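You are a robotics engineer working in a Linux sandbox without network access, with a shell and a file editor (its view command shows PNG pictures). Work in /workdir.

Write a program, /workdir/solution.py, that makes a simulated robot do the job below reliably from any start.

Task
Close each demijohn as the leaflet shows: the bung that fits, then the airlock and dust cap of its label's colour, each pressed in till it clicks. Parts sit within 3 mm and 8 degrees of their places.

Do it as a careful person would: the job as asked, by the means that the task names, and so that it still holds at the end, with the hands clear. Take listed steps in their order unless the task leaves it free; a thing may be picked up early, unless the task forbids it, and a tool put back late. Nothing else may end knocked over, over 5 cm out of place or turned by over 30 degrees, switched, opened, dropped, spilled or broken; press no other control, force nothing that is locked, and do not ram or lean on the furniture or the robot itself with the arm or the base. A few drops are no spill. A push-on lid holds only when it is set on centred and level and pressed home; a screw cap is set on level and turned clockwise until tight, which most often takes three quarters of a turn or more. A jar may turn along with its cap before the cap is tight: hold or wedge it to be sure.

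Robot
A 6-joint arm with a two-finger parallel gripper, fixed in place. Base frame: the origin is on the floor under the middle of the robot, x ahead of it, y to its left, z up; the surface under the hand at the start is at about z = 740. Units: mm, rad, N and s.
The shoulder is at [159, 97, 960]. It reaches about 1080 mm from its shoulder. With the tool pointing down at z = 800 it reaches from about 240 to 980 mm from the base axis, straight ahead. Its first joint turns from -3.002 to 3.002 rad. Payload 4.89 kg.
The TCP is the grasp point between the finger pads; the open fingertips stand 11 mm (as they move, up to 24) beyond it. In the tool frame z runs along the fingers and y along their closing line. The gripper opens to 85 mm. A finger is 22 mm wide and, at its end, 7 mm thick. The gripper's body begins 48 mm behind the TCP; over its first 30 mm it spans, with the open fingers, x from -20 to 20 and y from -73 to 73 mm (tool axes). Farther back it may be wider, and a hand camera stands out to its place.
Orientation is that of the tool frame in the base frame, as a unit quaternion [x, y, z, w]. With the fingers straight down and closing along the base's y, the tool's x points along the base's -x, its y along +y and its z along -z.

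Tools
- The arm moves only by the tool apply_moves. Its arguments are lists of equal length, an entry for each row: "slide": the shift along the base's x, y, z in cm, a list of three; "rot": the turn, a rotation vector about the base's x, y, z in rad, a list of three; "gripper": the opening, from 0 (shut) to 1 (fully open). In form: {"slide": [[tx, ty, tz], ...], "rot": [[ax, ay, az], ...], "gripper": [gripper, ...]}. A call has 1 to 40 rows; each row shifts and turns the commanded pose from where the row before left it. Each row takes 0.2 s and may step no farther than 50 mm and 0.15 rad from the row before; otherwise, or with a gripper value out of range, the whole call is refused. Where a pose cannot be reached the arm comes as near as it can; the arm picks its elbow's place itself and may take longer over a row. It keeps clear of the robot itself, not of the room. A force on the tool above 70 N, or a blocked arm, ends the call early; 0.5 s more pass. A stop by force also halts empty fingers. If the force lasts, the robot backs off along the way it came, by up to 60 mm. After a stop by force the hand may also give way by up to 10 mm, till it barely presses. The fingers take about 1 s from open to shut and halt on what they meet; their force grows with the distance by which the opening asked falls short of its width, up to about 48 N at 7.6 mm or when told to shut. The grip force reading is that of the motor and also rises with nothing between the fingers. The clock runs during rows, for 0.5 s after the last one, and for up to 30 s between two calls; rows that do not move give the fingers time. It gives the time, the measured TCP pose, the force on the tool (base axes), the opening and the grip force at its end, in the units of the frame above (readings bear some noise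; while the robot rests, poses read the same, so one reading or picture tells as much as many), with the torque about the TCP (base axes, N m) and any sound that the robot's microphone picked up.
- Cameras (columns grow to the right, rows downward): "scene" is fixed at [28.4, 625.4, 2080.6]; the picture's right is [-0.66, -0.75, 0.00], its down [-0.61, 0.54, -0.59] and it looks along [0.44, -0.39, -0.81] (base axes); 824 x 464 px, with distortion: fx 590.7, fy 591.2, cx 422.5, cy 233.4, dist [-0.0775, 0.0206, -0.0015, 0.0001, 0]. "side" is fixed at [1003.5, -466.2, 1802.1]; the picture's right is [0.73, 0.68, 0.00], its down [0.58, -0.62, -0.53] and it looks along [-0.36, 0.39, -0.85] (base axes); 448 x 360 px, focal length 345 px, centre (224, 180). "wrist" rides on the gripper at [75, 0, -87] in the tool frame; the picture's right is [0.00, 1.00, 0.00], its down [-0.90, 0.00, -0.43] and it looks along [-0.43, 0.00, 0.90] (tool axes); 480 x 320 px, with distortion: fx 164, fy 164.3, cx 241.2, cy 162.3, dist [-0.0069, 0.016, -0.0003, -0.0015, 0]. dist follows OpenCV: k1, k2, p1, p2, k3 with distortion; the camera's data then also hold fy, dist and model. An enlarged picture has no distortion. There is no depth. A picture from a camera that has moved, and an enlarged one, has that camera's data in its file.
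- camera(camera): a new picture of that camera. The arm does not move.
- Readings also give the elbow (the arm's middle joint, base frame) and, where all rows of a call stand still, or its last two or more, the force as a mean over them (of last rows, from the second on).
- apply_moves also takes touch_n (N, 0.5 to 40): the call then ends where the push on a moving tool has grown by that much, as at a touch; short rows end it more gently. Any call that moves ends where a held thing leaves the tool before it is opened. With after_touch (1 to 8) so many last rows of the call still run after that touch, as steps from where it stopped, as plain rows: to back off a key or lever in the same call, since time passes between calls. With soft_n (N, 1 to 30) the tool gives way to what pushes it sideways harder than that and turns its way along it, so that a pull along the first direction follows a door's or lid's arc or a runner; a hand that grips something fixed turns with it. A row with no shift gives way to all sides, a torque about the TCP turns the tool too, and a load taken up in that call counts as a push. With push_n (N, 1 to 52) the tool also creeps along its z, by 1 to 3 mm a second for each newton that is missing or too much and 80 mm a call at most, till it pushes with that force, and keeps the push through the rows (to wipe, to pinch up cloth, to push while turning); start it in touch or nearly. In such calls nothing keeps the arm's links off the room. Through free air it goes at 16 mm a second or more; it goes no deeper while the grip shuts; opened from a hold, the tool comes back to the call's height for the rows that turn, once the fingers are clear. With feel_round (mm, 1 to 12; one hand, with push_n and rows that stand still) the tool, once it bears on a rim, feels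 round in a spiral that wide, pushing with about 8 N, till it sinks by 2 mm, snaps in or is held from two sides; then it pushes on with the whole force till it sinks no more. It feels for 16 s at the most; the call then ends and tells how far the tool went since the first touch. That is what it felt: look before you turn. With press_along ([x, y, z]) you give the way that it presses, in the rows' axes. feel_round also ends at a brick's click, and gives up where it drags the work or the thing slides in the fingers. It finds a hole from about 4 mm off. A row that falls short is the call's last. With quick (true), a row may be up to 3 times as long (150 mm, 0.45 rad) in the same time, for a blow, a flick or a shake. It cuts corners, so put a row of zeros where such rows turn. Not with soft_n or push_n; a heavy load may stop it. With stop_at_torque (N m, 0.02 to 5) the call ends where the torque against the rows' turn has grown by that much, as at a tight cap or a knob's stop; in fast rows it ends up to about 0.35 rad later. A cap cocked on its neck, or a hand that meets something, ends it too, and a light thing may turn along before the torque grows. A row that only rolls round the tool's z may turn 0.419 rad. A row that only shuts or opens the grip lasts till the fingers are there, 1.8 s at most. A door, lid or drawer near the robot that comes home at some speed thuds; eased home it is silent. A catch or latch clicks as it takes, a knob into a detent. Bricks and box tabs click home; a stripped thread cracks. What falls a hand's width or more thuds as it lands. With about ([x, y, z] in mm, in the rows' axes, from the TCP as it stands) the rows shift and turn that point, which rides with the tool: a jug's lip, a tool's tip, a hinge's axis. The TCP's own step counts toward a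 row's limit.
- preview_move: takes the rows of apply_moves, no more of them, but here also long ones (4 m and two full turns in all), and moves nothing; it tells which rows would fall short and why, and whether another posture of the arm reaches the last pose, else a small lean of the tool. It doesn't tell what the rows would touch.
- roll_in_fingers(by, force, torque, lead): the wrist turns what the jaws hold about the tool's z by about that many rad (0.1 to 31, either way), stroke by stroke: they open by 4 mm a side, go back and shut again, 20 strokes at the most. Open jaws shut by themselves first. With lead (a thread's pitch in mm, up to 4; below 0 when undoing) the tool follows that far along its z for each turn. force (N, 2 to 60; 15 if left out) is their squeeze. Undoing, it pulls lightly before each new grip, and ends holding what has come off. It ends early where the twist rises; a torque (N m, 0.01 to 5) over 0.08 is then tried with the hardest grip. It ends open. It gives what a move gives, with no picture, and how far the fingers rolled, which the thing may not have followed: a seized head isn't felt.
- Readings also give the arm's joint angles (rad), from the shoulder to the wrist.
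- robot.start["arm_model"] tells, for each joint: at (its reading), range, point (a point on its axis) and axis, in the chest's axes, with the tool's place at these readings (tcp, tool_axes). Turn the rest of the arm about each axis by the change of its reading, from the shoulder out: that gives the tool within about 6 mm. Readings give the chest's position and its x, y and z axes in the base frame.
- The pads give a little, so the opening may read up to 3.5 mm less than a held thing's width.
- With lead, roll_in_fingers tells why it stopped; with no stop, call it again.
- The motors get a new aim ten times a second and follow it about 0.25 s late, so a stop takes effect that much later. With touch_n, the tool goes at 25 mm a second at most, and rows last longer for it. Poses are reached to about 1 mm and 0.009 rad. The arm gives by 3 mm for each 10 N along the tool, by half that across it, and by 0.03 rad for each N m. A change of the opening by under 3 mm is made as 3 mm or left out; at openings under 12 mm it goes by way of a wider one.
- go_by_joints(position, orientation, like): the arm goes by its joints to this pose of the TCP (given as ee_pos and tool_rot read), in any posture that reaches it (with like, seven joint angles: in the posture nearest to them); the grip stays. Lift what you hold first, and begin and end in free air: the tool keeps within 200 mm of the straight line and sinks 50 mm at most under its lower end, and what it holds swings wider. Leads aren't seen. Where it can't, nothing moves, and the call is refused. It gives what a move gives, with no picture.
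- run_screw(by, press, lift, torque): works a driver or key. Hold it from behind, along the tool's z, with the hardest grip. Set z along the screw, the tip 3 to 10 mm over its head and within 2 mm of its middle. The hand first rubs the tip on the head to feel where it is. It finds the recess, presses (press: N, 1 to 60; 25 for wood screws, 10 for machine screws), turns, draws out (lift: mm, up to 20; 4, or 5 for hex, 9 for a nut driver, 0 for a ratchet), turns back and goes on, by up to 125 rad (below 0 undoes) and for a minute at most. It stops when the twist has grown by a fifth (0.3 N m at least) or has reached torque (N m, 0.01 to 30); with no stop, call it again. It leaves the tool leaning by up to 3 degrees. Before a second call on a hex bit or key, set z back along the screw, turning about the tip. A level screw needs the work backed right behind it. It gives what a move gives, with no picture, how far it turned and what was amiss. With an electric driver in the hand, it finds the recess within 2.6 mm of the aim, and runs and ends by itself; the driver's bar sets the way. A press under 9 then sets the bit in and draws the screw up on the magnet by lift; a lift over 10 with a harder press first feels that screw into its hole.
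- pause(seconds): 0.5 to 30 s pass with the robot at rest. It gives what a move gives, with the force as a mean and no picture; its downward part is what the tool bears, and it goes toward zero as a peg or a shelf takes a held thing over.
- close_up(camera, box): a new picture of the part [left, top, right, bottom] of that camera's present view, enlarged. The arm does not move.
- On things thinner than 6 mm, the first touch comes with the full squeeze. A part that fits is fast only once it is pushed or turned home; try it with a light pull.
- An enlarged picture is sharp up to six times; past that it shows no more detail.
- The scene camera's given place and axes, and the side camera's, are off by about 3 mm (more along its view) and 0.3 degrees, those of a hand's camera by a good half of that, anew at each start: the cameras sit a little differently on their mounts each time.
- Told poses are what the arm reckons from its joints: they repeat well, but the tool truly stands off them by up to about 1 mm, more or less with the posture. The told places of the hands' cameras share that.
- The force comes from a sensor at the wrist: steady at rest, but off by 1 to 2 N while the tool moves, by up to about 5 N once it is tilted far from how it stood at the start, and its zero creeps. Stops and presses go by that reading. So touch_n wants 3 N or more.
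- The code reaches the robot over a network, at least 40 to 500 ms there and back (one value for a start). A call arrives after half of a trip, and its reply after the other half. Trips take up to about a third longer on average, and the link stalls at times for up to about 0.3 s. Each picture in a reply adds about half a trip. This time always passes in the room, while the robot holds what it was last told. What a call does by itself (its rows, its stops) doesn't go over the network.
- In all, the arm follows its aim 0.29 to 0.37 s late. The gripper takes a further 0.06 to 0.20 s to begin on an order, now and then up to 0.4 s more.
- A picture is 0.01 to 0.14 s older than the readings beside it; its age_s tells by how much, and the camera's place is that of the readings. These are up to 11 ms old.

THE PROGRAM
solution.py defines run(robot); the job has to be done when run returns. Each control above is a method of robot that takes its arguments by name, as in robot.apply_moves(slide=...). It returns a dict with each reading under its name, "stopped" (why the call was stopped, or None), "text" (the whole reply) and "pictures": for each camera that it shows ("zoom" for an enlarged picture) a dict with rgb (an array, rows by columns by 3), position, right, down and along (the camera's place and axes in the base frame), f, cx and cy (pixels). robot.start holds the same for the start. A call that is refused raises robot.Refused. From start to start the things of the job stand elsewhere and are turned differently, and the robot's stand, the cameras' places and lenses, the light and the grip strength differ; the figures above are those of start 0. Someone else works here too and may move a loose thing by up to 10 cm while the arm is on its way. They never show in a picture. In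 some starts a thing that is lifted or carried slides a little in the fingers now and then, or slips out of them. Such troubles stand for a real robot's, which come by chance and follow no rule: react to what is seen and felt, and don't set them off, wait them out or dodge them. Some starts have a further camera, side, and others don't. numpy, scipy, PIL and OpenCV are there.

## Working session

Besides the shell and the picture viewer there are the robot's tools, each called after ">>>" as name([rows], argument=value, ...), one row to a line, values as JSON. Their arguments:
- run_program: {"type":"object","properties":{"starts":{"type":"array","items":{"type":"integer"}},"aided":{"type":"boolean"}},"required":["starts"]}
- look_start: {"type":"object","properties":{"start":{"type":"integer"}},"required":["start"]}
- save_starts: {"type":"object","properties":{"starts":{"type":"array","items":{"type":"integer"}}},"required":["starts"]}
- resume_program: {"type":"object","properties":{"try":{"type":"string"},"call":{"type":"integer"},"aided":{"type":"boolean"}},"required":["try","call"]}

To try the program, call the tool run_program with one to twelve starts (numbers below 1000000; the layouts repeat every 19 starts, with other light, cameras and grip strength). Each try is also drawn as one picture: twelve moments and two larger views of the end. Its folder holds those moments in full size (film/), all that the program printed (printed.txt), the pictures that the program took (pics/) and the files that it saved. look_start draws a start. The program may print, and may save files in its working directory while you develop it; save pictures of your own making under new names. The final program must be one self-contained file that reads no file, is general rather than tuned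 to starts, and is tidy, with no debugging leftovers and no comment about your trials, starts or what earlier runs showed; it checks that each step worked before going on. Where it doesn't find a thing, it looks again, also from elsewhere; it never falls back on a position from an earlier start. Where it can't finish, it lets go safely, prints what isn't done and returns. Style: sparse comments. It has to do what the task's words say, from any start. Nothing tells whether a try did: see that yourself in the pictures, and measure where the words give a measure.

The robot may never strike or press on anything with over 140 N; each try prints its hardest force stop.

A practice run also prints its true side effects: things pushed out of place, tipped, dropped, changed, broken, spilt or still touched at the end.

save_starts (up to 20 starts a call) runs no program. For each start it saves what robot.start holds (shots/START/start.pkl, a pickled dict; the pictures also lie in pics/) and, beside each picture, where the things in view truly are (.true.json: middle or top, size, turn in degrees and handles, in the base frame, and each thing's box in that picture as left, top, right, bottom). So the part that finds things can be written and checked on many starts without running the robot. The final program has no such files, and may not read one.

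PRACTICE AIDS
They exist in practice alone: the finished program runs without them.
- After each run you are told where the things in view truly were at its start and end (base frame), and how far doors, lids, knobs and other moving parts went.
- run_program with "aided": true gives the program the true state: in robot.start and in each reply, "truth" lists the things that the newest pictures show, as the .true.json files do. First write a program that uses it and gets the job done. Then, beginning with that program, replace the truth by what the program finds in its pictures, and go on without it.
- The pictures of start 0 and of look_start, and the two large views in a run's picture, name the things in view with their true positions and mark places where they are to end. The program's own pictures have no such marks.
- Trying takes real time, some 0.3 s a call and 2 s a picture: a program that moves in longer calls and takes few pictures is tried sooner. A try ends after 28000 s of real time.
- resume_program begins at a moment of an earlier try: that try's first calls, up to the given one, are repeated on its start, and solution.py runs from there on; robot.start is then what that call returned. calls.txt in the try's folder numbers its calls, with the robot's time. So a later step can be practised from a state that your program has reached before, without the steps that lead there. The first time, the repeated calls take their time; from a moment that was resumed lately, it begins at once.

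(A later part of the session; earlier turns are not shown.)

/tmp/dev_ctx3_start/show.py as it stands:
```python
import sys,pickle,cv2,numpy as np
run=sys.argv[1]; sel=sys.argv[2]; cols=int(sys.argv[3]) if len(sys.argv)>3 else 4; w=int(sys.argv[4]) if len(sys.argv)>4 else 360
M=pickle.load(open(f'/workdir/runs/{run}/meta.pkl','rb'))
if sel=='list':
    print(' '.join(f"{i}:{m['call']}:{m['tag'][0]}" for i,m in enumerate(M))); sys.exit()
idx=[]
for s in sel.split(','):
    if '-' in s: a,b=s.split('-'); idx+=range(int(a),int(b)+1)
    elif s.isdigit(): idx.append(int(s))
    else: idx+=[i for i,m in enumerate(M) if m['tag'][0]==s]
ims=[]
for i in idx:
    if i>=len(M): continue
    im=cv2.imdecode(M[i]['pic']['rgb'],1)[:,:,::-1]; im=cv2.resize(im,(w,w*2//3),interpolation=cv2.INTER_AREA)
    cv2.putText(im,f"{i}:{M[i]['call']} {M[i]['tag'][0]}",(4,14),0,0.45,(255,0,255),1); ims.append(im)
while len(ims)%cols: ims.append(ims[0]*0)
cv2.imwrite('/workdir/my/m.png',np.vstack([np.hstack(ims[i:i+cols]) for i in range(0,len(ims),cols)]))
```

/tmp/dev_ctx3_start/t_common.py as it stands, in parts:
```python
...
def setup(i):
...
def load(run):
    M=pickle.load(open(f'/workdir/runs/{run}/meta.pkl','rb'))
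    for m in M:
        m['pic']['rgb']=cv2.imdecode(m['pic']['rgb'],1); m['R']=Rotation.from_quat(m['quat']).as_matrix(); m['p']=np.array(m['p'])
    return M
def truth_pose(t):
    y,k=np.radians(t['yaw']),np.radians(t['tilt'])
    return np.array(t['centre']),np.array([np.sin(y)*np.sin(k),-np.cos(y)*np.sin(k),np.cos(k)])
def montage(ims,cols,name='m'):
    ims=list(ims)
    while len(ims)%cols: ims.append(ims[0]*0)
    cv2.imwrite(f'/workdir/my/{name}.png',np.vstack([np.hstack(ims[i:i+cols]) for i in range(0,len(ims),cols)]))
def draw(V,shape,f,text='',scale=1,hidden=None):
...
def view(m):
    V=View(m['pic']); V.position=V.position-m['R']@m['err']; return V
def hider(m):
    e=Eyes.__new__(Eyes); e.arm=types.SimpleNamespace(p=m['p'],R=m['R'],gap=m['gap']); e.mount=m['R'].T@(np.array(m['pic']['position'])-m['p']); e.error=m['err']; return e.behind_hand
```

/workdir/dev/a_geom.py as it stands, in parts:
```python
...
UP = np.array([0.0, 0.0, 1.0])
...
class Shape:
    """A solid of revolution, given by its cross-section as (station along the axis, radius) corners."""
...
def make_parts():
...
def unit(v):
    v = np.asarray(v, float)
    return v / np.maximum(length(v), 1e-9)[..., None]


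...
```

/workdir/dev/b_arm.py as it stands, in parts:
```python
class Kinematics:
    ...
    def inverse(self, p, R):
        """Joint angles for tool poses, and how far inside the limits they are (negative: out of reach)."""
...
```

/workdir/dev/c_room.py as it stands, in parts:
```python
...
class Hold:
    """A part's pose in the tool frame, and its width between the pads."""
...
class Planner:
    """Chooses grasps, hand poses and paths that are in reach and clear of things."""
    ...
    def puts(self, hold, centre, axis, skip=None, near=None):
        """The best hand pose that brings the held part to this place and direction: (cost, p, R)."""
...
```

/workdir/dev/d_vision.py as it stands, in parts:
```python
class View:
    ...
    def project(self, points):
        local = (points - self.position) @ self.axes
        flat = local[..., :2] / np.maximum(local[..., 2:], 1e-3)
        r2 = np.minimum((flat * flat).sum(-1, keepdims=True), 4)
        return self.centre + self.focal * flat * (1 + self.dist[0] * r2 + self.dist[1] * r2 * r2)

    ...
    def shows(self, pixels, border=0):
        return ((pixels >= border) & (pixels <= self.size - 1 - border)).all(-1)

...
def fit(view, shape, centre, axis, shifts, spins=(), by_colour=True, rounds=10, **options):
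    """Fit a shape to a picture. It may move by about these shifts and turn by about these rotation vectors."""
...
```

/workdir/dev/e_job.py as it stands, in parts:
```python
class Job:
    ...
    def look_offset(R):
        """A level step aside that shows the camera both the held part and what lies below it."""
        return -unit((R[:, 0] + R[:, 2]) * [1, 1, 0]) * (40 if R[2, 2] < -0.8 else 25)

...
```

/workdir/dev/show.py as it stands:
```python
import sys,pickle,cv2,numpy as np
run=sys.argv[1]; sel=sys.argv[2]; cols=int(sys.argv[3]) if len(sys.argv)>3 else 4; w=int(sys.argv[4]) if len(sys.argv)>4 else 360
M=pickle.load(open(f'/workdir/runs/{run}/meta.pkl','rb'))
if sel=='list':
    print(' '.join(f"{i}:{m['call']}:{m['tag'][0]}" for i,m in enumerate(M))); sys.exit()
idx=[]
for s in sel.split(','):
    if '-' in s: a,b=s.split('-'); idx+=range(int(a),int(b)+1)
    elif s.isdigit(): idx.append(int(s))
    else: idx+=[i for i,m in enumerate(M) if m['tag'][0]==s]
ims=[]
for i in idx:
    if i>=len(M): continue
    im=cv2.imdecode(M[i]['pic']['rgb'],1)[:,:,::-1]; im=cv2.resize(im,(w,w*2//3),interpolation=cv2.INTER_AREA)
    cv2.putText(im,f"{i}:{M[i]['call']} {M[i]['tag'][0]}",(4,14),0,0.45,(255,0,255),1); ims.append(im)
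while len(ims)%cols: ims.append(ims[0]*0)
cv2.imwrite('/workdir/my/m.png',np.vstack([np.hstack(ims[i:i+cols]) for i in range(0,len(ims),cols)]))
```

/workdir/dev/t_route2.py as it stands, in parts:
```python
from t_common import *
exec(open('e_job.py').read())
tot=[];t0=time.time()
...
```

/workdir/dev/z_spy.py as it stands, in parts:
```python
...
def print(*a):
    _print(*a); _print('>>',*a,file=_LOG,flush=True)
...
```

>>> run_program(starts=[156,136,126,120,119,128,141,114,149,129,113,131], aided=true)

```text
start 156: the program ran to its end; ended at 651 s after 282 calls; force stops 0; side effects: none; picture: runs/021_start156/film.png
truly, at the start (base frame, mm): rubber bung middle [348.0, 369.0, 755.0], turned 53.0 degrees; cork bung middle [327.0, 768.0, 755.0], turned -49.0 degrees; silicone bung middle [571.0, 528.0, 755.0], turned -45.0 degrees; red airlock middle [540.0, 115.0, 756.0], turned -55.0 degrees; yellow airlock middle [711.0, 414.0, 756.0], turned 25.0 degrees; blue airlock middle [450.0, 296.0, 756.0], turned -160.0 degrees; red dust cap middle [268.0, 312.0, 747.0], turned 176.0 degrees; yellow dust cap middle [295.0, 640.0, 747.0], turned -92.0 degrees; blue dust cap middle [155.0, 752.0, 747.0], turned 104.0 degrees
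truly, at the end (base frame, mm): rubber bung middle [403.0, 509.0, 936.0], turned 53.0 degrees; cork bung middle [492.0, 421.0, 936.0], turned -78.0 degrees; silicone bung middle [580.0, 332.0, 936.0], turned -35.0 degrees; red airlock middle [403.0, 509.0, 966.0], turned 134.0 degrees; yellow airlock middle [492.0, 421.0, 966.0], turned 131.0 degrees; blue airlock middle [580.0, 332.0, 966.0], turned 124.0 degrees; red dust cap middle [403.0, 509.0, 999.0], turned 176.0 degrees; yellow dust cap middle [492.0, 421.0, 999.0], turned -111.0 degrees; blue dust cap middle [580.0, 332.0, 999.0], turned 54.0 degrees; demijohn carrier middle [492.0, 421.0, 838.0], turned -45.0 degrees
all three demijohns are closed
calls 282 pics 60 cpu 96

start 136: the program ran to its end; ended at 632 s after 259 calls; force stops 0; side effects: none; picture: runs/021_start136/film.png
truly, at the start (base frame, mm): rubber bung middle [663.0, 319.0, 755.0], turned -75.0 degrees; cork bung middle [558.0, 337.0, 755.0], turned -177.0 degrees; silicone bung middle [591.0, 126.0, 755.0], turned -101.0 degrees; red airlock middle [878.0, -173.0, 756.0], turned -166.0 degrees; yellow airlock middle [733.0, -408.0, 756.0], turned -178.0 degrees; blue airlock middle [462.0, -308.0, 756.0], turned 86.0 degrees; red dust cap middle [516.0, 171.0, 747.0], turned 75.0 degrees; yellow dust cap middle [711.0, 450.0, 747.0], turned -21.0 degrees; blue dust cap middle [792.0, 283.0, 747.0], turned -41.0 degrees
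truly, at the end (base frame, mm): rubber bung middle [695.0, 125.0, 936.0], turned -94.0 degrees; cork bung middle [695.0, 0.0, 936.0], turned 153.0 degrees; silicone bung middle [695.0, -125.0, 936.0], turned -125.0 degrees; red airlock middle [695.0, 125.0, 966.0], turned 81.0 degrees; yellow airlock middle [695.0, 0.0, 966.0], turned 78.0 degrees; blue airlock middle [695.0, -125.0, 966.0], turned -150.0 degrees; red dust cap middle [695.0, 125.0, 999.0], turned 74.0 degrees; yellow dust cap middle [695.0, 0.0, 999.0], turned -51.0 degrees; blue dust cap middle [695.0, -125.0, 999.0], turned -141.0 degrees; demijohn carrier middle [695.0, 0.0, 838.0], turned -90.0 degrees
all three demijohns are closed
calls 259 pics 51 cpu 77

start 126: the program ran to its end; ended at 716 s after 293 calls; force stops 0; side effects: none; picture: runs/021_start126/film.png
truly, at the start (base frame, mm): rubber bung middle [734.0, 330.0, 755.0], turned 7.0 degrees; cork bung middle [568.0, -64.0, 755.0], turned -144.0 degrees; silicone bung middle [513.0, 337.0, 755.0], turned -39.0 degrees; red airlock middle [852.0, -143.0, 756.0], turned -73.0 degrees; yellow airlock middle [478.0, -43.0, 756.0], turned 168.0 degrees; blue airlock middle [480.0, -284.0, 756.0], turned 144.0 degrees; red dust cap middle [890.0, 31.0, 747.0], turned 97.0 degrees; yellow dust cap middle [470.0, 141.0, 747.0], turned -78.0 degrees; blue dust cap middle [843.0, 261.0, 747.0], turned 50.0 degrees; demijohn carrier middle [695.0, 0.0, 838.0], turned -90.0 degrees
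truly, at the end (base frame, mm): rubber bung middle [695.0, 125.0, 936.0], turned -152.0 degrees; cork bung middle [695.0, 0.0, 936.0], turned -154.0 degrees; silicone bung middle [695.0, -125.0, 936.0], turned -78.0 degrees; red airlock middle [695.0, 125.0, 966.0], turned 78.0 degrees; yellow airlock middle [695.0, 0.0, 966.0], turned 77.0 degrees; blue airlock middle [695.0, -125.0, 966.0], turned 71.0 degrees; red dust cap middle [695.0, 125.0, 999.0], turned 87.0 degrees; yellow dust cap middle [695.0, 0.0, 999.0], turned -87.0 degrees; blue dust cap middle [695.0, -125.0, 999.0], turned 59.0 degrees; demijohn carrier middle [695.0, 0.0, 838.0], turned -90.0 degrees
rubber bung: the move was stopped (stopped in row 8: the held thing left the tool; the commanded pose is now the measured one)
all three demijohns are closed
calls 293 pics 61 cpu 94

start 120: the program ran to its end; ended at 710 s after 300 calls; force stops 0; side effects: none; picture: runs/021_start120/film.png
truly, at the start (base frame, mm): rubber bung middle [607.0, -6.0, 755.0], turned 43.0 degrees; cork bung middle [799.0, 344.0, 755.0], turned -161.0 degrees; silicone bung middle [820.0, 271.0, 755.0], turned 64.0 degrees; red airlock middle [932.0, -205.0, 756.0], turned -38.0 degrees; yellow airlock middle [563.0, -97.0, 756.0], turned 174.0 degrees; blue airlock middle [949.0, -348.0, 756.0], turned 90.0 degrees; red dust cap middle [620.0, 77.0, 747.0], turned -90.0 degrees; yellow dust cap middle [921.0, 34.0, 747.0], turned 11.0 degrees; blue dust cap middle [604.0, 278.0, 747.0], turned 144.0 degrees
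truly, at the end (base frame, mm): rubber bung middle [795.0, 125.0, 936.0], turned 13.0 degrees; cork bung middle [795.0, 0.0, 936.0], turned 171.0 degrees; silicone bung middle [795.0, -125.0, 936.0], turned 1.0 degrees; red airlock middle [795.0, 125.0, 966.0], turned 90.0 degrees; yellow airlock middle [795.0, 0.0, 966.0], turned 81.0 degrees; blue airlock middle [795.0, -125.0, 966.0], turned 147.0 degrees; red dust cap middle [795.0, 125.0, 999.0], turned -80.0 degrees; yellow dust cap middle [795.0, 0.0, 999.0], turned 91.0 degrees; blue dust cap middle [795.0, -125.0, 999.0], turned 114.0 degrees; demijohn carrier middle [795.0, 0.0, 838.0], turned -90.0 degrees
all three demijohns are closed
calls 300 pics 61 cpu 94

start 119: the program ran to its end; ended at 2191 s after 679 calls; force stops 0; side effects: none; picture: runs/021_start119/film.png
truly, at the start (base frame, mm): rubber bung middle [428.0, -225.0, 755.0], turned -8.0 degrees; cork bung middle [652.0, -353.0, 755.0], turned 84.0 degrees; silicone bung middle [236.0, -479.0, 755.0], turned 53.0 degrees; red airlock middle [112.0, -659.0, 756.0], turned -93.0 degrees; yellow airlock middle [509.0, -752.0, 756.0], turned -85.0 degrees; blue airlock middle [177.0, -585.0, 756.0], turned 74.0 degrees; red dust cap middle [761.0, -498.0, 747.0], turned 104.0 degrees; yellow dust cap middle [450.0, -444.0, 747.0], turned 128.0 degrees; blue dust cap middle [600.0, -632.0, 747.0], turned -81.0 degrees
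truly, at the end (base frame, mm): rubber bung middle [474.0, -580.0, 936.0], turned -31.0 degrees; cork bung middle [386.0, -668.0, 936.0], turned 58.0 degrees; silicone bung middle [297.0, -756.0, 936.0], turned 157.0 degrees; red airlock middle [474.0, -580.0, 966.0], turned 20.0 degrees; yellow airlock middle [386.0, -668.0, 966.0], turned 131.0 degrees; blue airlock middle [297.0, -756.0, 966.0], turned 8.0 degrees; red dust cap middle [474.0, -580.0, 999.0], turned 73.0 degrees; yellow dust cap middle [564.0, -188.0, 759.0], turned -109.0 degrees; blue dust cap middle [297.0, -756.0, 999.0], turned -44.0 degrees; demijohn carrier middle [386.0, -668.0, 838.0], turned -135.0 degrees
yellow airlock: the move was stopped (stopped in row 38: the held thing left the tool; the commanded pose is now the measured one)
yellow dust cap: the move was stopped (stopped in row 20: the held thing left the tool; the commanded pose is now the measured one)
yellow dust cap: the move was stopped (stopped in row 17: the held thing left the tool; the commanded pose is now the measured one)
yellow dust cap: the move was stopped (stopped in row 26: the held thing left the tool; the commanded pose is now the measured one)
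yellow dust cap: it doesn't stay in place
yellow dust cap: it doesn't stay in place
yellow dust cap: it doesn't stay in place
yellow dust cap: it doesn't stay in place
yellow dust cap: the move was stopped (stopped in row 6: the held thing left the tool; the commanded pose is now the measured one)
yellow dust cap: it doesn't stay in place
yellow dust cap: it doesn't stay in place
yellow dust cap: it doesn't stay in place
yellow dust cap: it doesn't stay in place
yellow dust cap: it doesn't stay in place
yellow dust cap: it doesn't stay in place
yellow dust cap: it doesn't stay in place
yellow dust cap: it doesn't stay in place
yellow dust cap: it doesn't stay in place
yellow dust cap: it doesn't stay in place
yellow dust cap: it doesn't stay in place
yellow dust cap: it doesn't stay in place
yellow dust cap: it doesn't stay in place
yellow dust cap: it doesn't stay in place
yellow dust cap: it doesn't stay in place
yellow dust cap: it doesn't stay in place
yellow dust cap: it doesn't stay in place
not done: yellow dust cap
calls 679 pics 199 cpu 215

start 128: the program ran to its end; ended at 713 s after 297 calls; force stops 0; side effects: none; picture: runs/021_start128/film.png
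truly, at the start (base frame, mm): rubber bung middle [544.0, -672.0, 755.0], turned -20.0 degrees; cork bung middle [672.0, -353.0, 755.0], turned -142.0 degrees; silicone bung middle [596.0, -225.0, 755.0], turned 50.0 degrees; red airlock middle [469.0, -903.0, 756.0], turned 162.0 degrees; yellow airlock middle [275.0, -557.0, 756.0], turned -45.0 degrees; blue airlock middle [150.0, -849.0, 756.0], turned -134.0 degrees; red dust cap middle [646.0, -559.0, 747.0], turned -126.0 degrees; yellow dust cap middle [345.0, -485.0, 747.0], turned -47.0 degrees; blue dust cap middle [433.0, -422.0, 747.0], turned -3.0 degrees
truly, at the end (base frame, mm): rubber bung middle [545.0, -509.0, 936.0], turned 30.0 degrees; cork bung middle [456.0, -597.0, 936.0], turned -175.0 degrees; silicone bung middle [368.0, -686.0, 936.0], turned 9.0 degrees; red airlock middle [545.0, -509.0, 966.0], turned 23.0 degrees; yellow airlock middle [456.0, -597.0, 966.0], turned 19.0 degrees; blue airlock middle [368.0, -686.0, 966.0], turned 10.0 degrees; red dust cap middle [545.0, -509.0, 999.0], turned 73.0 degrees; yellow dust cap middle [456.0, -597.0, 999.0], turned -47.0 degrees; blue dust cap middle [368.0, -686.0, 999.0], turned -13.0 degrees; demijohn carrier middle [456.0, -597.0, 838.0], turned -135.0 degrees
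all three demijohns are closed
calls 297 pics 58 cpu 84

start 141: the program ran to its end; ended at 607 s after 251 calls; force stops 0; side effects: none; picture: runs/021_start141/film.png
truly, at the start (base frame, mm): rubber bung middle [199.0, 680.0, 755.0], turned 163.0 degrees; cork bung middle [222.0, 568.0, 755.0], turned -10.0 degrees; silicone bung middle [231.0, 799.0, 755.0], turned -80.0 degrees; red airlock middle [435.0, 359.0, 756.0], turned -2.0 degrees; yellow airlock middle [595.0, 75.0, 756.0], turned -171.0 degrees; blue airlock middle [552.0, 218.0, 756.0], turned -120.0 degrees; red dust cap middle [338.0, 610.0, 747.0], turned 122.0 degrees; yellow dust cap middle [366.0, 307.0, 747.0], turned -115.0 degrees; blue dust cap middle [356.0, 425.0, 747.0], turned 0.0 degrees; demijohn carrier middle [527.0, 456.0, 838.0], turned -45.0 degrees
truly, at the end (base frame, mm): rubber bung middle [438.0, 544.0, 936.0], turned 134.0 degrees; cork bung middle [526.0, 455.0, 936.0], turned -42.0 degrees; silicone bung middle [614.0, 365.0, 936.0], turned -122.0 degrees; red airlock middle [438.0, 544.0, 966.0], turned 130.0 degrees; yellow airlock middle [526.0, 455.0, 966.0], turned 131.0 degrees; blue airlock middle [614.0, 365.0, 966.0], turned 111.0 degrees; red dust cap middle [438.0, 544.0, 999.0], turned 132.0 degrees; yellow dust cap middle [526.0, 455.0, 999.0], turned -114.0 degrees; blue dust cap middle [614.0, 365.0, 999.0], turned -1.0 degrees; demijohn carrier middle [526.0, 455.0, 838.0], turned -45.0 degrees
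all three demijohns are closed
calls 251 pics 50 cpu 74

start 114: the program ran to its end; ended at 602 s after 258 calls; force stops 0; side effects: none; picture: runs/021_start114/film.png
truly, at the start (base frame, mm): rubber bung middle [576.0, 13.0, 755.0], turned 133.0 degrees; cork bung middle [806.0, 86.0, 755.0], turned 73.0 degrees; silicone bung middle [570.0, 106.0, 755.0], turned -140.0 degrees; red airlock middle [931.0, -111.0, 756.0], turned -22.0 degrees; yellow airlock middle [474.0, -381.0, 756.0], turned -116.0 degrees; blue airlock middle [508.0, -219.0, 756.0], turned -57.0 degrees; red dust cap middle [734.0, 215.0, 747.0], turned -22.0 degrees; yellow dust cap middle [505.0, 224.0, 747.0], turned -173.0 degrees; blue dust cap middle [765.0, 300.0, 747.0], turned -113.0 degrees
truly, at the end (base frame, mm): rubber bung middle [695.0, 75.0, 936.0], turned 123.0 degrees; cork bung middle [695.0, -50.0, 936.0], turned 82.0 degrees; silicone bung middle [695.0, -175.0, 936.0], turned -173.0 degrees; red airlock middle [695.0, 75.0, 966.0], turned 86.0 degrees; yellow airlock middle [695.0, -50.0, 966.0], turned 81.0 degrees; blue airlock middle [695.0, -175.0, 966.0], turned 59.0 degrees; red dust cap middle [695.0, 75.0, 999.0], turned 8.0 degrees; yellow dust cap middle [695.0, -50.0, 999.0], turned 158.0 degrees; blue dust cap middle [695.0, -175.0, 999.0], turned 166.0 degrees; demijohn carrier middle [695.0, -50.0, 838.0], turned -90.0 degrees
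all three demijohns are closed
calls 258 pics 57 cpu 98

start 149: the program ran to its end; ended at 676 s after 318 calls; force stops 0; side effects: none; picture: runs/021_start149/film.png
truly, at the start (base frame, mm): rubber bung middle [646.0, 450.0, 755.0], turned -18.0 degrees; cork bung middle [827.0, -33.0, 755.0], turned 13.0 degrees; silicone bung middle [563.0, -1.0, 755.0], turned 138.0 degrees; red airlock middle [517.0, -167.0, 756.0], turned 19.0 degrees; yellow airlock middle [509.0, -271.0, 756.0], turned -115.0 degrees; blue airlock middle [629.0, -382.0, 756.0], turned 56.0 degrees; red dust cap middle [580.0, 124.0, 747.0], turned 145.0 degrees; yellow dust cap middle [863.0, 112.0, 747.0], turned 13.0 degrees; blue dust cap middle [485.0, 277.0, 747.0], turned -102.0 degrees; demijohn carrier middle [695.0, 0.0, 838.0], turned -90.0 degrees
truly, at the end (base frame, mm): rubber bung middle [695.0, 125.0, 936.0], turned -35.0 degrees; cork bung middle [695.0, 0.0, 936.0], turned 46.0 degrees; silicone bung middle [695.0, -125.0, 936.0], turned 136.0 degrees; yellow airlock middle [695.0, 0.0, 966.0], turned 160.0 degrees; blue airlock middle [695.0, -125.0, 966.0], turned 69.0 degrees; red dust cap middle [695.0, 125.0, 999.0], turned 145.0 degrees; yellow dust cap middle [695.0, 0.0, 999.0], turned 42.0 degrees; blue dust cap middle [695.0, -125.0, 999.0], turned -144.0 degrees; demijohn carrier middle [695.0, 0.0, 838.0], turned -90.0 degrees
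blue airlock: the move was stopped (stopped in row 32: the held thing left the tool; the commanded pose is now the measured one)
all three demijohns are closed
calls 318 pics 70 cpu 99

start 129: the program ran to its end; ended at 635 s after 279 calls; force stops 0; side effects: none; picture: runs/021_start129/film.png
truly, at the start (base frame, mm): rubber bung middle [939.0, -159.0, 755.0], turned 32.0 degrees; cork bung middle [916.0, -318.0, 755.0], turned -85.0 degrees; silicone bung middle [559.0, -282.0, 755.0], turned -77.0 degrees; red airlock middle [469.0, -371.0, 756.0], turned -32.0 degrees; yellow airlock middle [676.0, -686.0, 756.0], turned -55.0 degrees; blue airlock middle [675.0, -576.0, 756.0], turned 170.0 degrees; red dust cap middle [723.0, -45.0, 747.0], turned -75.0 degrees; yellow dust cap middle [956.0, -270.0, 747.0], turned -140.0 degrees; blue dust cap middle [946.0, -81.0, 747.0], turned -45.0 degrees; demijohn carrier middle [668.0, -385.0, 838.0], turned -135.0 degrees
truly, at the end (base frame, mm): rubber bung middle [757.0, -297.0, 936.0], turned 53.0 degrees; cork bung middle [668.0, -385.0, 936.0], turned -153.0 degrees; silicone bung middle [580.0, -474.0, 936.0], turned -60.0 degrees; red airlock middle [757.0, -297.0, 966.0], turned 60.0 degrees; yellow airlock middle [668.0, -385.0, 966.0], turned 44.0 degrees; blue airlock middle [580.0, -474.0, 966.0], turned 24.0 degrees; red dust cap middle [757.0, -297.0, 999.0], turned -85.0 degrees; yellow dust cap middle [668.0, -385.0, 999.0], turned 140.0 degrees; blue dust cap middle [580.0, -474.0, 999.0], turned -84.0 degrees; demijohn carrier middle [668.0, -385.0, 838.0], turned -135.0 degrees
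all three demijohns are closed
calls 279 pics 56 cpu 86

start 113: the program ran to its end; ended at 590 s after 264 calls; force stops 0; side effects: none; picture: runs/021_start113/film.png
truly, at the start (base frame, mm): rubber bung middle [94.0, 681.0, 755.0], turned -120.0 degrees; cork bung middle [197.0, 806.0, 755.0], turned 121.0 degrees; silicone bung middle [315.0, 491.0, 755.0], turned -169.0 degrees; red airlock middle [416.0, 388.0, 756.0], turned 112.0 degrees; yellow airlock middle [732.0, 548.0, 756.0], turned -13.0 degrees; blue airlock middle [642.0, 648.0, 756.0], turned -14.0 degrees; red dust cap middle [237.0, 502.0, 747.0], turned -66.0 degrees; yellow dust cap middle [181.0, 636.0, 747.0], turned -105.0 degrees; blue dust cap middle [296.0, 844.0, 747.0], turned 110.0 degrees; demijohn carrier middle [456.0, 597.0, 838.0], turned -45.0 degrees
truly, at the end (base frame, mm): rubber bung middle [368.0, 686.0, 936.0], turned -140.0 degrees; cork bung middle [456.0, 597.0, 936.0], turned 88.0 degrees; silicone bung middle [545.0, 509.0, 936.0], turned -142.0 degrees; red airlock middle [368.0, 686.0, 966.0], turned 150.0 degrees; yellow airlock middle [456.0, 597.0, 966.0], turned 142.0 degrees; blue airlock middle [545.0, 509.0, 966.0], turned 111.0 degrees; red dust cap middle [368.0, 686.0, 999.0], turned -67.0 degrees; yellow dust cap middle [456.0, 597.0, 999.0], turned -125.0 degrees; blue dust cap middle [545.0, 509.0, 999.0], turned 161.0 degrees; demijohn carrier middle [456.0, 597.0, 838.0], turned -45.0 degrees
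all three demijohns are closed
calls 264 pics 53 cpu 81

start 131: the program ran to its end; ended at 721 s after 309 calls; force stops 0; side effects: none; picture: runs/021_start131/film.png
truly, at the start (base frame, mm): rubber bung middle [618.0, 3.0, 755.0], turned 42.0 degrees; cork bung middle [783.0, 306.0, 755.0], turned -82.0 degrees; silicone bung middle [624.0, 78.0, 755.0], turned 97.0 degrees; red airlock middle [931.0, -55.0, 756.0], turned -140.0 degrees; yellow airlock middle [675.0, -171.0, 756.0], turned 43.0 degrees; blue airlock middle [653.0, -83.0, 756.0], turned 0.0 degrees; red dust cap middle [647.0, 226.0, 747.0], turned -21.0 degrees; yellow dust cap middle [813.0, 400.0, 747.0], turned 98.0 degrees; blue dust cap middle [912.0, 75.0, 747.0], turned 162.0 degrees
truly, at the end (base frame, mm): rubber bung middle [795.0, 175.0, 936.0], turned 102.0 degrees; cork bung middle [795.0, 50.0, 936.0], turned -32.0 degrees; silicone bung middle [795.0, -75.0, 936.0], turned 87.0 degrees; red airlock middle [795.0, 175.0, 966.0], turned 82.0 degrees; yellow airlock middle [795.0, 50.0, 966.0], turned 90.0 degrees; blue airlock middle [795.0, -75.0, 966.0], turned 64.0 degrees; red dust cap middle [795.0, 175.0, 999.0], turned 9.0 degrees; yellow dust cap middle [475.0, 351.0, 747.0], turned 37.0 degrees; blue dust cap middle [795.0, -75.0, 999.0], turned -138.0 degrees; demijohn carrier middle [795.0, 50.0, 838.0], turned -90.0 degrees
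yellow dust cap: a pose is out of reach
yellow dust cap: a pose is out of reach
yellow dust cap: a pose is out of reach
yellow dust cap: a pose is out of reach
yellow dust cap: a pose is out of reach
yellow dust cap: a pose is out of reach
yellow dust cap: a pose is out of reach
yellow dust cap: a pose is out of reach
yellow dust cap: a pose is out of reach
yellow dust cap: a pose is out of reach
yellow dust cap: a pose is out of reach
yellow dust cap: a pose is out of reach
yellow dust cap: a pose is out of reach
yellow dust cap: a pose is out of reach
yellow dust cap: a pose is out of reach
yellow dust cap: a pose is out of reach
yellow dust cap: a pose is out of reach
yellow dust cap: a pose is out of reach
yellow dust cap: a pose is out of reach
yellow dust cap: a pose is out of reach
yellow dust cap: a pose is out of reach
yellow dust cap: a pose is out of reach
yellow dust cap: a pose is out of reach
yellow dust cap: a pose is out of reach
yellow dust cap: a pose is out of reach
yellow dust cap: a pose is out of reach
yellow dust cap: a pose is out of reach
yellow dust cap: a pose is out of reach
not done: yellow dust cap
calls 309 pics 61 cpu 105
```

```bash
cd /workdir; grep -n -m1 -B14 -A6 'out of reach' runs/021_start131/log.txt | cut -c1-210; echo ======; grep -n 'yellow dust\|TRUE MOVE\|HEARD.*left' runs/021_start119/log.txt | cut -c1-190 | head -60
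```

```text
105-[235 p55 t580.7] pressed [ 794.5  175.  1030. ] [ 0.5  1.9 17.2] True
106-[235 p55 t580.7] top at [ 0.   0.2 -0.3]
107-[240 p56 t592.0] accept blue dust cap e0.67 f0.89 s0.00 x0.13 [474.6 350.4 746.5] [0. 0. 1.] ERR [-0.4 -0.6 -0.5] 0.0deg
108-[244 p56 t601.0] picked blue dust cap straight True hold [-0.8 -0.  18.8] [ 0. -0. -1.] gap 37.6 30.8
109-[246 p57 t609.1] hold blue dust cap ['e0.65 f0.96 s0.00 x0.11', 'e0.65 f0.97 s0.00 x0.11'] moved [-0.4 -0.3  0.6] turned 0.0 gap 37.6 30.9 ERR [ 0.1  0.1 -1. ] 0.5deg
110-[247 p58 t609.1] mouth off [ 0.1  0.  -1. ]
111-[247 p58 t609.1] mouth e0.69 f0.50 s0.00 x0.22 ERR [-0.2 -0.1 -1. ] 0.0deg
112-[253 p58 t620.7] depth blue dust cap 7.6 [-1.3 -0.3  7.8]
113-[260 p58 t634.9] touch top [ 0.  -0.2  1.4] [-0.6 -0.5  0.7]
114-[264 p58 t640.5] HEARD snap STOP None gap 12.8 at [794.4, -75.4, 1030.1] F [-3.7, 0.4, 24.0]
115-[264 p58 t640.5] pressed [ 794.4  -75.4 1030.1] [-3.4  0.7 24.3] True
116-[264 p58 t640.5] top at [-0.3 -0.3 -0.2]
117-[269 p59 t653.3] accept yellow dust cap e0.69 f0.94 s0.00 x0.20 [813.  399.3 747. ] [0. 0. 1.] ERR [-0.  -0.7  0. ] 0.0deg
118-[273 p59 t662.3] picked yellow dust cap straight True hold [-0.9 -0.  21. ] [ 0.3  0.  -1. ] gap 37.6 31.2
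119:>> yellow dust cap: a pose is out of reach
120->> yellow dust cap: a pose is out of reach
121->> yellow dust cap: a pose is out of reach
122->> yellow dust cap: a pose is out of reach
123->> yellow dust cap: a pose is out of reach
124->> yellow dust cap: a pose is out of reach
125->> yellow dust cap: a pose is out of reach
======
12:[18 p12 t30.7] accept yellow dust cap e0.70 f0.97 s0.01 x0.28 [ 450.9 -443.9  747.5] [0. 0. 1.] ERR [0.9 0.1 0.5] 0.0deg
33:[72 p30 t199.1] TRUE MOVE silicone bung [236.0, -479.0, 755.0] [289.0, -485.0, 753.0] 74
58:[126 p38 t329.9] HEARD None STOP stopped in row 3: the held thing left the tool; the commanded pose is now the measured one gap 37.5 at [427.9, -224.3, 773.2] F [0.2, -0.2, 0.2]
80:[174 p44 t446.4] HEARD thud STOP stopped in row 38: the held thing left the tool; the commanded pose is now the measured one gap 0.0 at [311.0, -567.3, 982.2] F [0.9, 0.7, 1.4]
83:[178 p44 t455.6] TRUE MOVE yellow airlock [586.0, -168.0, 756.0] [230.0, -539.0, 756.0] 90
111:[248 p56 t619.2] accept yellow dust cap e0.66 f0.98 s0.00 x0.16 [ 449.9 -444.2  746.4] [0. 0. 1.] ERR [-0.1 -0.2 -0.6] 0.0deg
112:[252 p56 t627.9] picked yellow dust cap straight True hold [ 0.5 -0.  19.4] [-0.1  0.  -1. ] gap 37.5 41.1
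113:[253 p56 t632.8] HEARD thud STOP stopped in row 20: the held thing left the tool; the commanded pose is now the measured one gap 32.5 at [278.0, -593.4, 1035.3] F [0.0, 0.2, -0.1]
114:>> yellow dust cap: the move was stopped (stopped in row 20: the held thing left the tool; the commanded pose is now the measured one)
115:[254 p56 t634.2] SEARCH yellow dust cap [ 278.1 -593.4 1035.3]
116:[257 p56 t639.0] TRUE MOVE yellow dust cap [450.0, -444.0, 747.0] [284.0, -596.0, 747.0] 180
117:[258 p58 t639.0] accept yellow dust cap e0.68 f0.74 s0.00 x0.36 [ 284.1 -595.6  746.9] [ 0.  0. -1.] ERR [ 0.1  0.4 -0.1] 0.0deg
118:[261 p59 t653.5] accept yellow dust cap e0.54 f0.63 s0.00 x0.18 [ 284.9 -596.9  746.8] [ 0.  0. -1.] ERR [ 0.9 -0.9 -0.2] 0.0deg
119:[265 p59 t662.8] picked yellow dust cap straight False hold [-4.  -0.  22.5] [-0.7  0.   0.7] gap 38.1 50.6
120:[265 p59 t662.8] put down yellow dust cap
121:[266 p59 t667.3] HEARD thud STOP stopped in row 17: the held thing left the tool; the commanded pose is now the measured one gap 31.6 at [404.0, -512.7, 958.0] F [0.8, -0.4, -0.9]
122:>> yellow dust cap: the move was stopped (stopped in row 17: the held thing left the tool; the commanded pose is now the measured one)
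123:[267 p59 t668.9] SEARCH yellow dust cap [ 403.9 -512.8  958.1]
124:[270 p59 t673.7] TRUE MOVE yellow dust cap [284.0, -596.0, 747.0] [329.0, -558.0, 747.0] 180
125:[271 p61 t673.7] accept yellow dust cap e0.62 f0.74 s0.00 x0.35 [ 329.7 -558.4  747.2] [ 0.  0. -1.] ERR [ 0.7 -0.4  0.2] 0.0deg
126:[274 p62 t683.1] accept yellow dust cap e0.59 f0.64 s0.00 x0.18 [ 330.1 -558.9  746.9] [ 0.  0. -1.] ERR [ 1.1 -0.9 -0.1] 0.0deg
127:[278 p62 t692.1] picked yellow dust cap straight False hold [-4.9  0.  23.3] [-0.7  0.   0.7] gap 37.5 44.8
128:[278 p62 t692.1] put down yellow dust cap
129:[279 p62 t698.4] HEARD None STOP stopped in row 26: the held thing left the tool; the commanded pose is now the measured one gap 31.6 at [564.5, -255.2, 826.2] F [-0.5, 1.2, 1.8]
130:>> yellow dust cap: the move was stopped (stopped in row 26: the held thing left the tool; the commanded pose is now the measured one)
131:[280 p62 t699.8] SEARCH yellow dust cap [ 564.5 -255.3  826.2]
132:[283 p62 t705.4] TRUE MOVE yellow dust cap [329.0, -558.0, 747.0] [432.0, -377.0, 747.0] 180
133:[284 p64 t705.4] accept yellow dust cap e0.61 f0.72 s0.01 x0.36 [ 433.  -376.8  747.2] [ 0.  0. -1.] ERR [1.  0.2 0.2] 0.0deg
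134:[287 p65 t718.8] accept yellow dust cap e0.61 f0.63 s0.00 x0.29 [ 430.5 -377.6  746.4] [ 0.  0. -1.] ERR [-1.5 -0.6 -0.6] 0.0deg
135:[291 p65 t728.1] picked yellow dust cap straight False hold [-5.1  0.  21.4] [-0.7 -0.   0.7] gap 38.1 50.8
136:[291 p65 t728.1] put down yellow dust cap
137:[293 p66 t733.7] hold yellow dust cap ['e0.50 f0.18 s0.02 x0.15', 'e0.52 f0.22 s0.04 x0.16'] moved [-0.   0.   0.8] turned 0.0 gap 38.1 50.9 ERR [-0.2 -1.1 -0.9] 179.7deg
138:[299 p67 t749.3] accept yellow dust cap e0.51 f0.85 s0.00 x0.31 [ 565.7 -185.   758.5] [0.4 0.9 0. ] ERR [ 0.7  1.  -0.5] 1.0deg
139:[302 p68 t760.1] accept yellow dust cap e0.46 f0.80 s0.00 x0.25 [ 565.4 -187.   759. ] [-0.4 -0.9  0. ] ERR [ 0.4 -1.  -0. ] 179.0deg
140:[305 p69 t770.7] accept yellow dust cap e0.51 f0.83 s0.00 x0.31 [ 565.5 -184.9  758.5] [0.4 0.9 0. ] ERR [ 0.5  1.1 -0.5] 1.0deg
141:[308 p70 t781.3] accept yellow dust cap e0.47 f0.84 s0.01 x0.26 [ 565.5 -187.2  758.9] [-0.3 -0.9  0. ] ERR [ 0.5 -1.2 -0.1] 178.8deg
142:[311 p71 t792.0] accept yellow dust cap e0.51 f0.87 s0.00 x0.31 [ 565.7 -185.1  758.6] [0.4 0.9 0. ] ERR [ 0.7  0.9 -0.4] 1.0deg
143:>> yellow dust cap: it doesn't stay in place
144:[314 p72 t802.7] accept yellow dust cap e0.46 f0.85 s0.00 x0.26 [ 565.4 -186.9  758.9] [-0.3 -0.9  0. ] ERR [ 0.4 -0.9 -0.1] 178.8deg
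145:[317 p73 t813.4] accept yellow dust cap e0.52 f0.81 s0.00 x0.31 [ 565.5 -184.9  758.4] [0.4 0.9 0. ] ERR [ 0.5  1.1 -0.6] 1.0deg
146:[320 p74 t824.0] accept yellow dust cap e0.47 f0.82 s0.01 x0.26 [ 565.3 -186.9  758.8] [-0.4 -0.9  0. ] ERR [ 0.3 -0.9 -0.2] 178.9deg
147:[323 p75 t834.5] accept yellow dust cap e0.52 f0.87 s0.00 x0.31 [ 565.6 -185.1  758.5] [0.4 0.9 0. ] ERR [ 0.6  0.9 -0.5] 1.0deg
148:[326 p76 t845.1] accept yellow dust cap e0.47 f0.82 s0.00 x0.25 [ 565.6 -186.9  758.9] [-0.3 -0.9  0. ] ERR [ 0.6 -0.9 -0.1] 178.8deg
149:>> yellow dust cap: it doesn't stay in place
150:[329 p77 t855.7] accept yellow dust cap e0.51 f0.81 s0.00 x0.31 [ 565.4 -184.9  758.4] [0.4 0.9 0. ] ERR [ 0.4  1.1 -0.6] 1.0deg
151:[332 p78 t866.4] accept yellow dust cap e0.48 f0.85 s0.00 x0.25 [ 565.4 -187.   759. ] [-0.4 -0.9  0. ] ERR [ 0.4 -1.  -0. ] 178.9deg
152:[335 p79 t877.1] accept yellow dust cap e0.50 f0.82 s0.00 x0.31 [ 565.7 -185.2  758.5] [0.4 0.9 0. ] ERR [ 0.7  0.8 -0.5] 1.0deg
153:[338 p80 t887.8] accept yellow dust cap e0.48 f0.88 s0.00 x0.26 [ 565.2 -186.9  758.8] [-0.3 -0.9  0. ] ERR [ 0.2 -0.9 -0.2] 178.9deg
154:[341 p81 t898.5] accept yellow dust cap e0.50 f0.87 s0.00 x0.29 [ 565.6 -184.9  758.5] [0.4 0.9 0. ] ERR [ 0.6  1.1 -0.5] 1.0deg
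155:>> yellow dust cap: it doesn't stay in place
156:[344 p82 t909.2] accept yellow dust cap e0.47 f0.74 s0.00 x0.24 [ 565.5 -186.8  759. ] [-0.4 -0.9  0. ] ERR [ 0.5 -0.8 -0. ] 178.9deg
157:[347 p83 t920.0] accept yellow dust cap e0.51 f0.80 s0.00 x0.32 [ 565.7 -184.8  758.5] [0.4 0.9 0. ] ERR [ 0.7  1.2 -0.5] 1.0deg
158:[350 p84 t930.6] accept yellow dust cap e0.48 f0.83 s0.00 x0.24 [ 565.4 -187.   759. ] [-0.4 -0.9  0. ] ERR [ 0.4 -1.   0. ] 178.9deg
159:[353 p85 t941.4] accept yellow dust cap e0.51 f0.85 s0.00 x0.33 [ 565.8 -184.9  758.6] [0.4 0.9 0. ] ERR [ 0.8  1.1 -0.4] 1.0deg
160:[356 p86 t952.0] accept yellow dust cap e0.46 f0.79 s0.00 x0.25 [ 565.4 -186.8  759. ] [-0.4 -0.9  0. ] ERR [ 0.4 -0.8 -0. ] 178.9deg
161:>> yellow dust cap: it doesn't stay in place
162:[359 p87 t962.7] accept yellow dust cap e0.52 f0.89 s0.00 x0.32 [ 565.5 -185.2  758.5] [0.4 0.9 0. ] ERR [ 0.5  0.8 -0.5] 1.0deg
163:[362 p88 t973.3] accept yellow dust cap e0.46 f0.84 s0.00 x0.24 [ 565.3 -186.7  758.7] [0.3 0.9 0. ] ERR [ 0.3 -0.7 -0.3] 1.5deg
164:[366 p88 t982.1] picked yellow dust cap straight True hold [ 3.   0.  12.5] [-0.9 -0.  -0.5] gap 37.2 43.8
165:[369 p89 t994.2] hold yellow dust cap ['e0.49 f0.26 s0.00 x0.32', 'e0.57 f0.26 s0.00 x0.35'] moved [-0.3  0.2  0.7] turned 0.7 gap 37.2 44.6 ERR [ 0.2 -1.5 -0.1] 179.4deg
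```

```bash
cd /workdir && sed -n 165,176p runs/021_start119/log.txt | cut -c1-190; python3 dev/show.py 021_start119 66,67,68,69,70,71,88,89,90,93,94,95 4 400
```

```text
[369 p89 t994.2] hold yellow dust cap ['e0.49 f0.26 s0.00 x0.32', 'e0.57 f0.26 s0.00 x0.35'] moved [-0.3  0.2  0.7] turned 0.7 gap 37.2 44.6 ERR [ 0.2 -1.5 -0.1] 179.4deg
[370 p90 t994.2] mouth off [ 0.9 -3.6 -0.7]
[370 p90 t994.2] mouth e0.64 f0.84 s0.00 x0.39 ERR [ 0.6 -3.7 -0.3] 0.0deg
[373 p90 t1000.5] depth yellow dust cap -0.5 [1.4 0.9 2.9]
[374 p90 t1017.9] felt -0.5 [1.3 0.6 9.8] [-0.4  0.9  0.5]
[377 p91 t1023.2] hold yellow dust cap ['e0.50 f0.39 s0.00 x0.29', 'e0.59 f0.33 s0.00 x0.32'] moved [-0.1  0.3 -0.4] turned 0.0 gap 37.2 43.9 ERR [ 0.7 -1.3  0.1] 179.0deg
[378 p92 t1023.2] mouth off [ 0.8 -3.9 -0.6]
[378 p92 t1023.2] mouth e0.65 f0.86 s0.00 x0.35 ERR [ 0.6 -4.  -0.2] 0.0deg
[381 p92 t1029.4] depth yellow dust cap -0.7 [0.8 0.  3.5]
[382 p92 t1046.8] felt -0.6 [1.  0.1 9.6] [ 1.6 -2.4  0.6]
[386 p93 t1053.4] hold yellow dust cap ['e0.52 f0.41 s0.00 x0.27', 'e0.62 f0.46 s0.00 x0.31'] moved [ 0.3 -0.3  0.1] turned 0.9 gap 37.2 44.3 ERR [-0.3 -1.1  0.3] 177.8deg
[387 p94 t1053.4] mouth off [ 0.7 -3.9 -0.6]
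```

View /workdir/my/m.png

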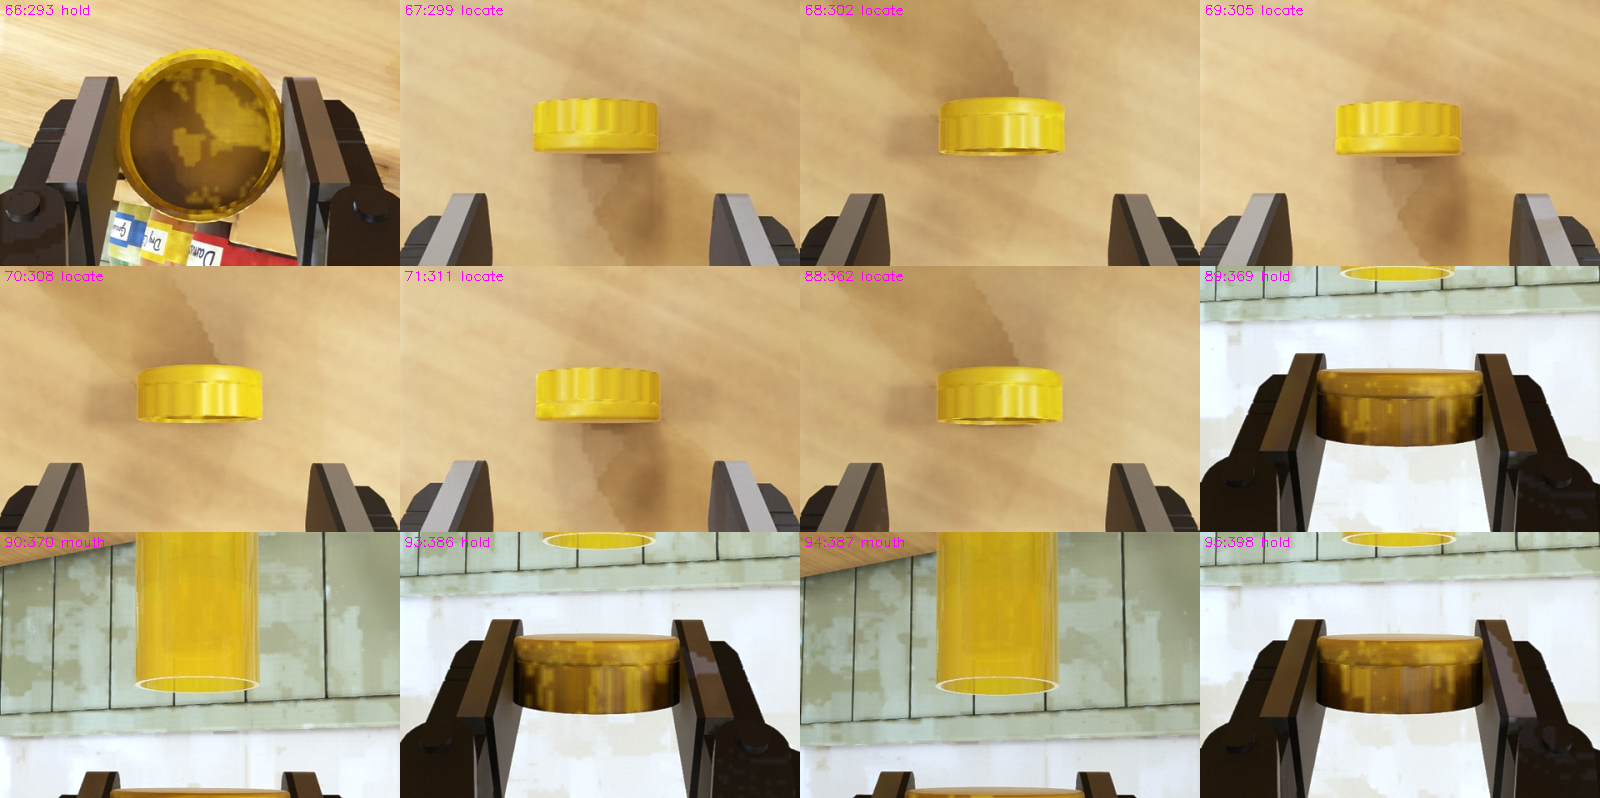

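```bash
cd /workdir/dev && cat > t_cap.py <<'EOF'
from t_common import *
import glob
base=((-5.7, 16.3), (-7, 17.7), (-7, 18.9), (6.25, 18.9), (7, 18.4), (7, 0), (2, 0), (2, 16.3))
def shape(b,col): return Shape(base if b is None else base[:3]+((b,18.9),)+base[3:],col)
parts={p.name:p for p in make_parts()}; ims=[]
for r in sorted(glob.glob('/workdir/runs/0[12]*/meta.pkl')):
    run=r.split('/')[-2]
    if run<'014': continue
    M=load(run); n=0
    for i,m in enumerate(M):
        if m['tag'][0] not in('far','locate'): continue
        for name,t in m['truth'].items():
            if 'cap' not in name or abs(t['tilt']-90)>8 or t['centre'][2]>770: continue
            V=view(m); c,a=truth_pose(t); c=c+(m['table']-740)*UP
            if not V.shows(V.project(c),60) or n>=5: continue
            n+=1; a=unit(a*[1,1,0]); h=hider(m); out=[]
            for b in (None,1,2,3):
                sh=shape(b,parts[name].colour)
                fs=[fit(V,sh,c,s*a,np.diag([2,2,.7]),[0.12*UP],hidden=h) for s in (1,-1)]
                out.append('%s: %.2f %.2f'%(b,fs[0].edge,fs[1].edge))
                if b==2 and len(ims)<16: k=int(fs[1].edge>fs[0].edge); im=draw(V,None,None,f'{run} {i}'); cv2.arrowedLine(im,*[tuple(V.project(x).astype(int).tolist()) for x in (c,c+25*a)],(255,0,255),1); ims.append(cv2.resize(im,(400,267)))
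            print(run,i,m['tag'][0],name,'obl %.0f'%np.degrees(np.arcsin(unit(V.position-c)@a)),*out,sep=' | ',flush=True)
montage(ims,4)
EOF
python3 t_cap.py; python3 - <<'EOF'
from t_common import *
exec(open('e_job.py').read())
s,K,room,parts,o,u,v=setup(131); P=Planner(K,room); room.least_stack=65
for p in parts: p.centre=None
hold=Hold(np.array([-0.9,0,21.]),unit([0.27,0,-0.96]),37.8); jar=room.jars[1]
c,p,R=P.puts(hold,jar.rim+63*UP,UP,jar)
print(c,K.inverse(p,R),K.inverse(p+35*UP+Job.look_offset(R),R))
EOF
```

```text
015_start0 | 219 | locate | blue dust cap | obl 6 | None: 0.45 0.52 | 1: 0.35 0.43 | 2: 0.41 0.43 | 3: 0.41 0.43
015_start5 | 117 | locate | blue dust cap | obl 6 | None: 0.43 0.50 | 1: 0.34 0.42 | 2: 0.39 0.42 | 3: 0.40 0.42
015_start5 | 125 | locate | yellow dust cap | obl 5 | None: 0.40 0.47 | 1: 0.32 0.39 | 2: 0.37 0.39 | 3: 0.38 0.39
015_start8 | 81 | far | blue dust cap | obl 2 | None: 0.48 0.54 | 1: 0.40 0.44 | 2: 0.43 0.44 | 3: 0.44 0.44
015_start8 | 82 | locate | blue dust cap | obl 25 | None: 0.60 0.44 | 1: 0.51 0.40 | 2: 0.57 0.40 | 3: 0.58 0.40
015_start8 | 95 | locate | blue dust cap | obl -5 | None: 0.54 0.47 | 1: 0.46 0.38 | 2: 0.46 0.43 | 3: 0.46 0.44
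015_start8 | 110 | locate | yellow dust cap | obl 5 | None: 0.40 0.45 | 1: 0.32 0.37 | 2: 0.36 0.37 | 3: 0.37 0.37
020_start1 | 50 | far | yellow dust cap | obl 2 | None: 0.49 0.53 | 1: 0.39 0.46 | 2: 0.39 0.49 | 3: 0.39 0.50
020_start1 | 52 | far | yellow dust cap | obl 0 | None: 0.46 0.54 | 1: 0.36 0.45 | 2: 0.36 0.49 | 3: 0.36 0.49
021_start119 | 67 | locate | yellow dust cap | obl -5 | None: 0.51 0.43 | 1: 0.43 0.33 | 2: 0.43 0.38 | 3: 0.42 0.39
021_start119 | 68 | locate | yellow dust cap | obl 5 | None: 0.45 0.46 | 1: 0.35 0.39 | 2: 0.35 0.42 | 3: 0.35 0.42
021_start119 | 69 | locate | yellow dust cap | obl -5 | None: 0.51 0.43 | 1: 0.42 0.33 | 2: 0.43 0.38 | 3: 0.42 0.39
021_start119 | 70 | locate | yellow dust cap | obl 5 | None: 0.45 0.46 | 1: 0.36 0.39 | 2: 0.35 0.42 | 3: 0.35 0.43
021_start119 | 71 | locate | yellow dust cap | obl -5 | None: 0.51 0.43 | 1: 0.43 0.34 | 2: 0.43 0.38 | 3: 0.43 0.39
0.2094053777646132 (array([-0.12,  0.81,  0.7 ,  1.23,  1.56,  0.05]), np.float64(0.5212855129679659)) (array([-0.12,  1.12,  0.  ,  0.85,  1.56,  0.05]), np.float64(-0.18))
```

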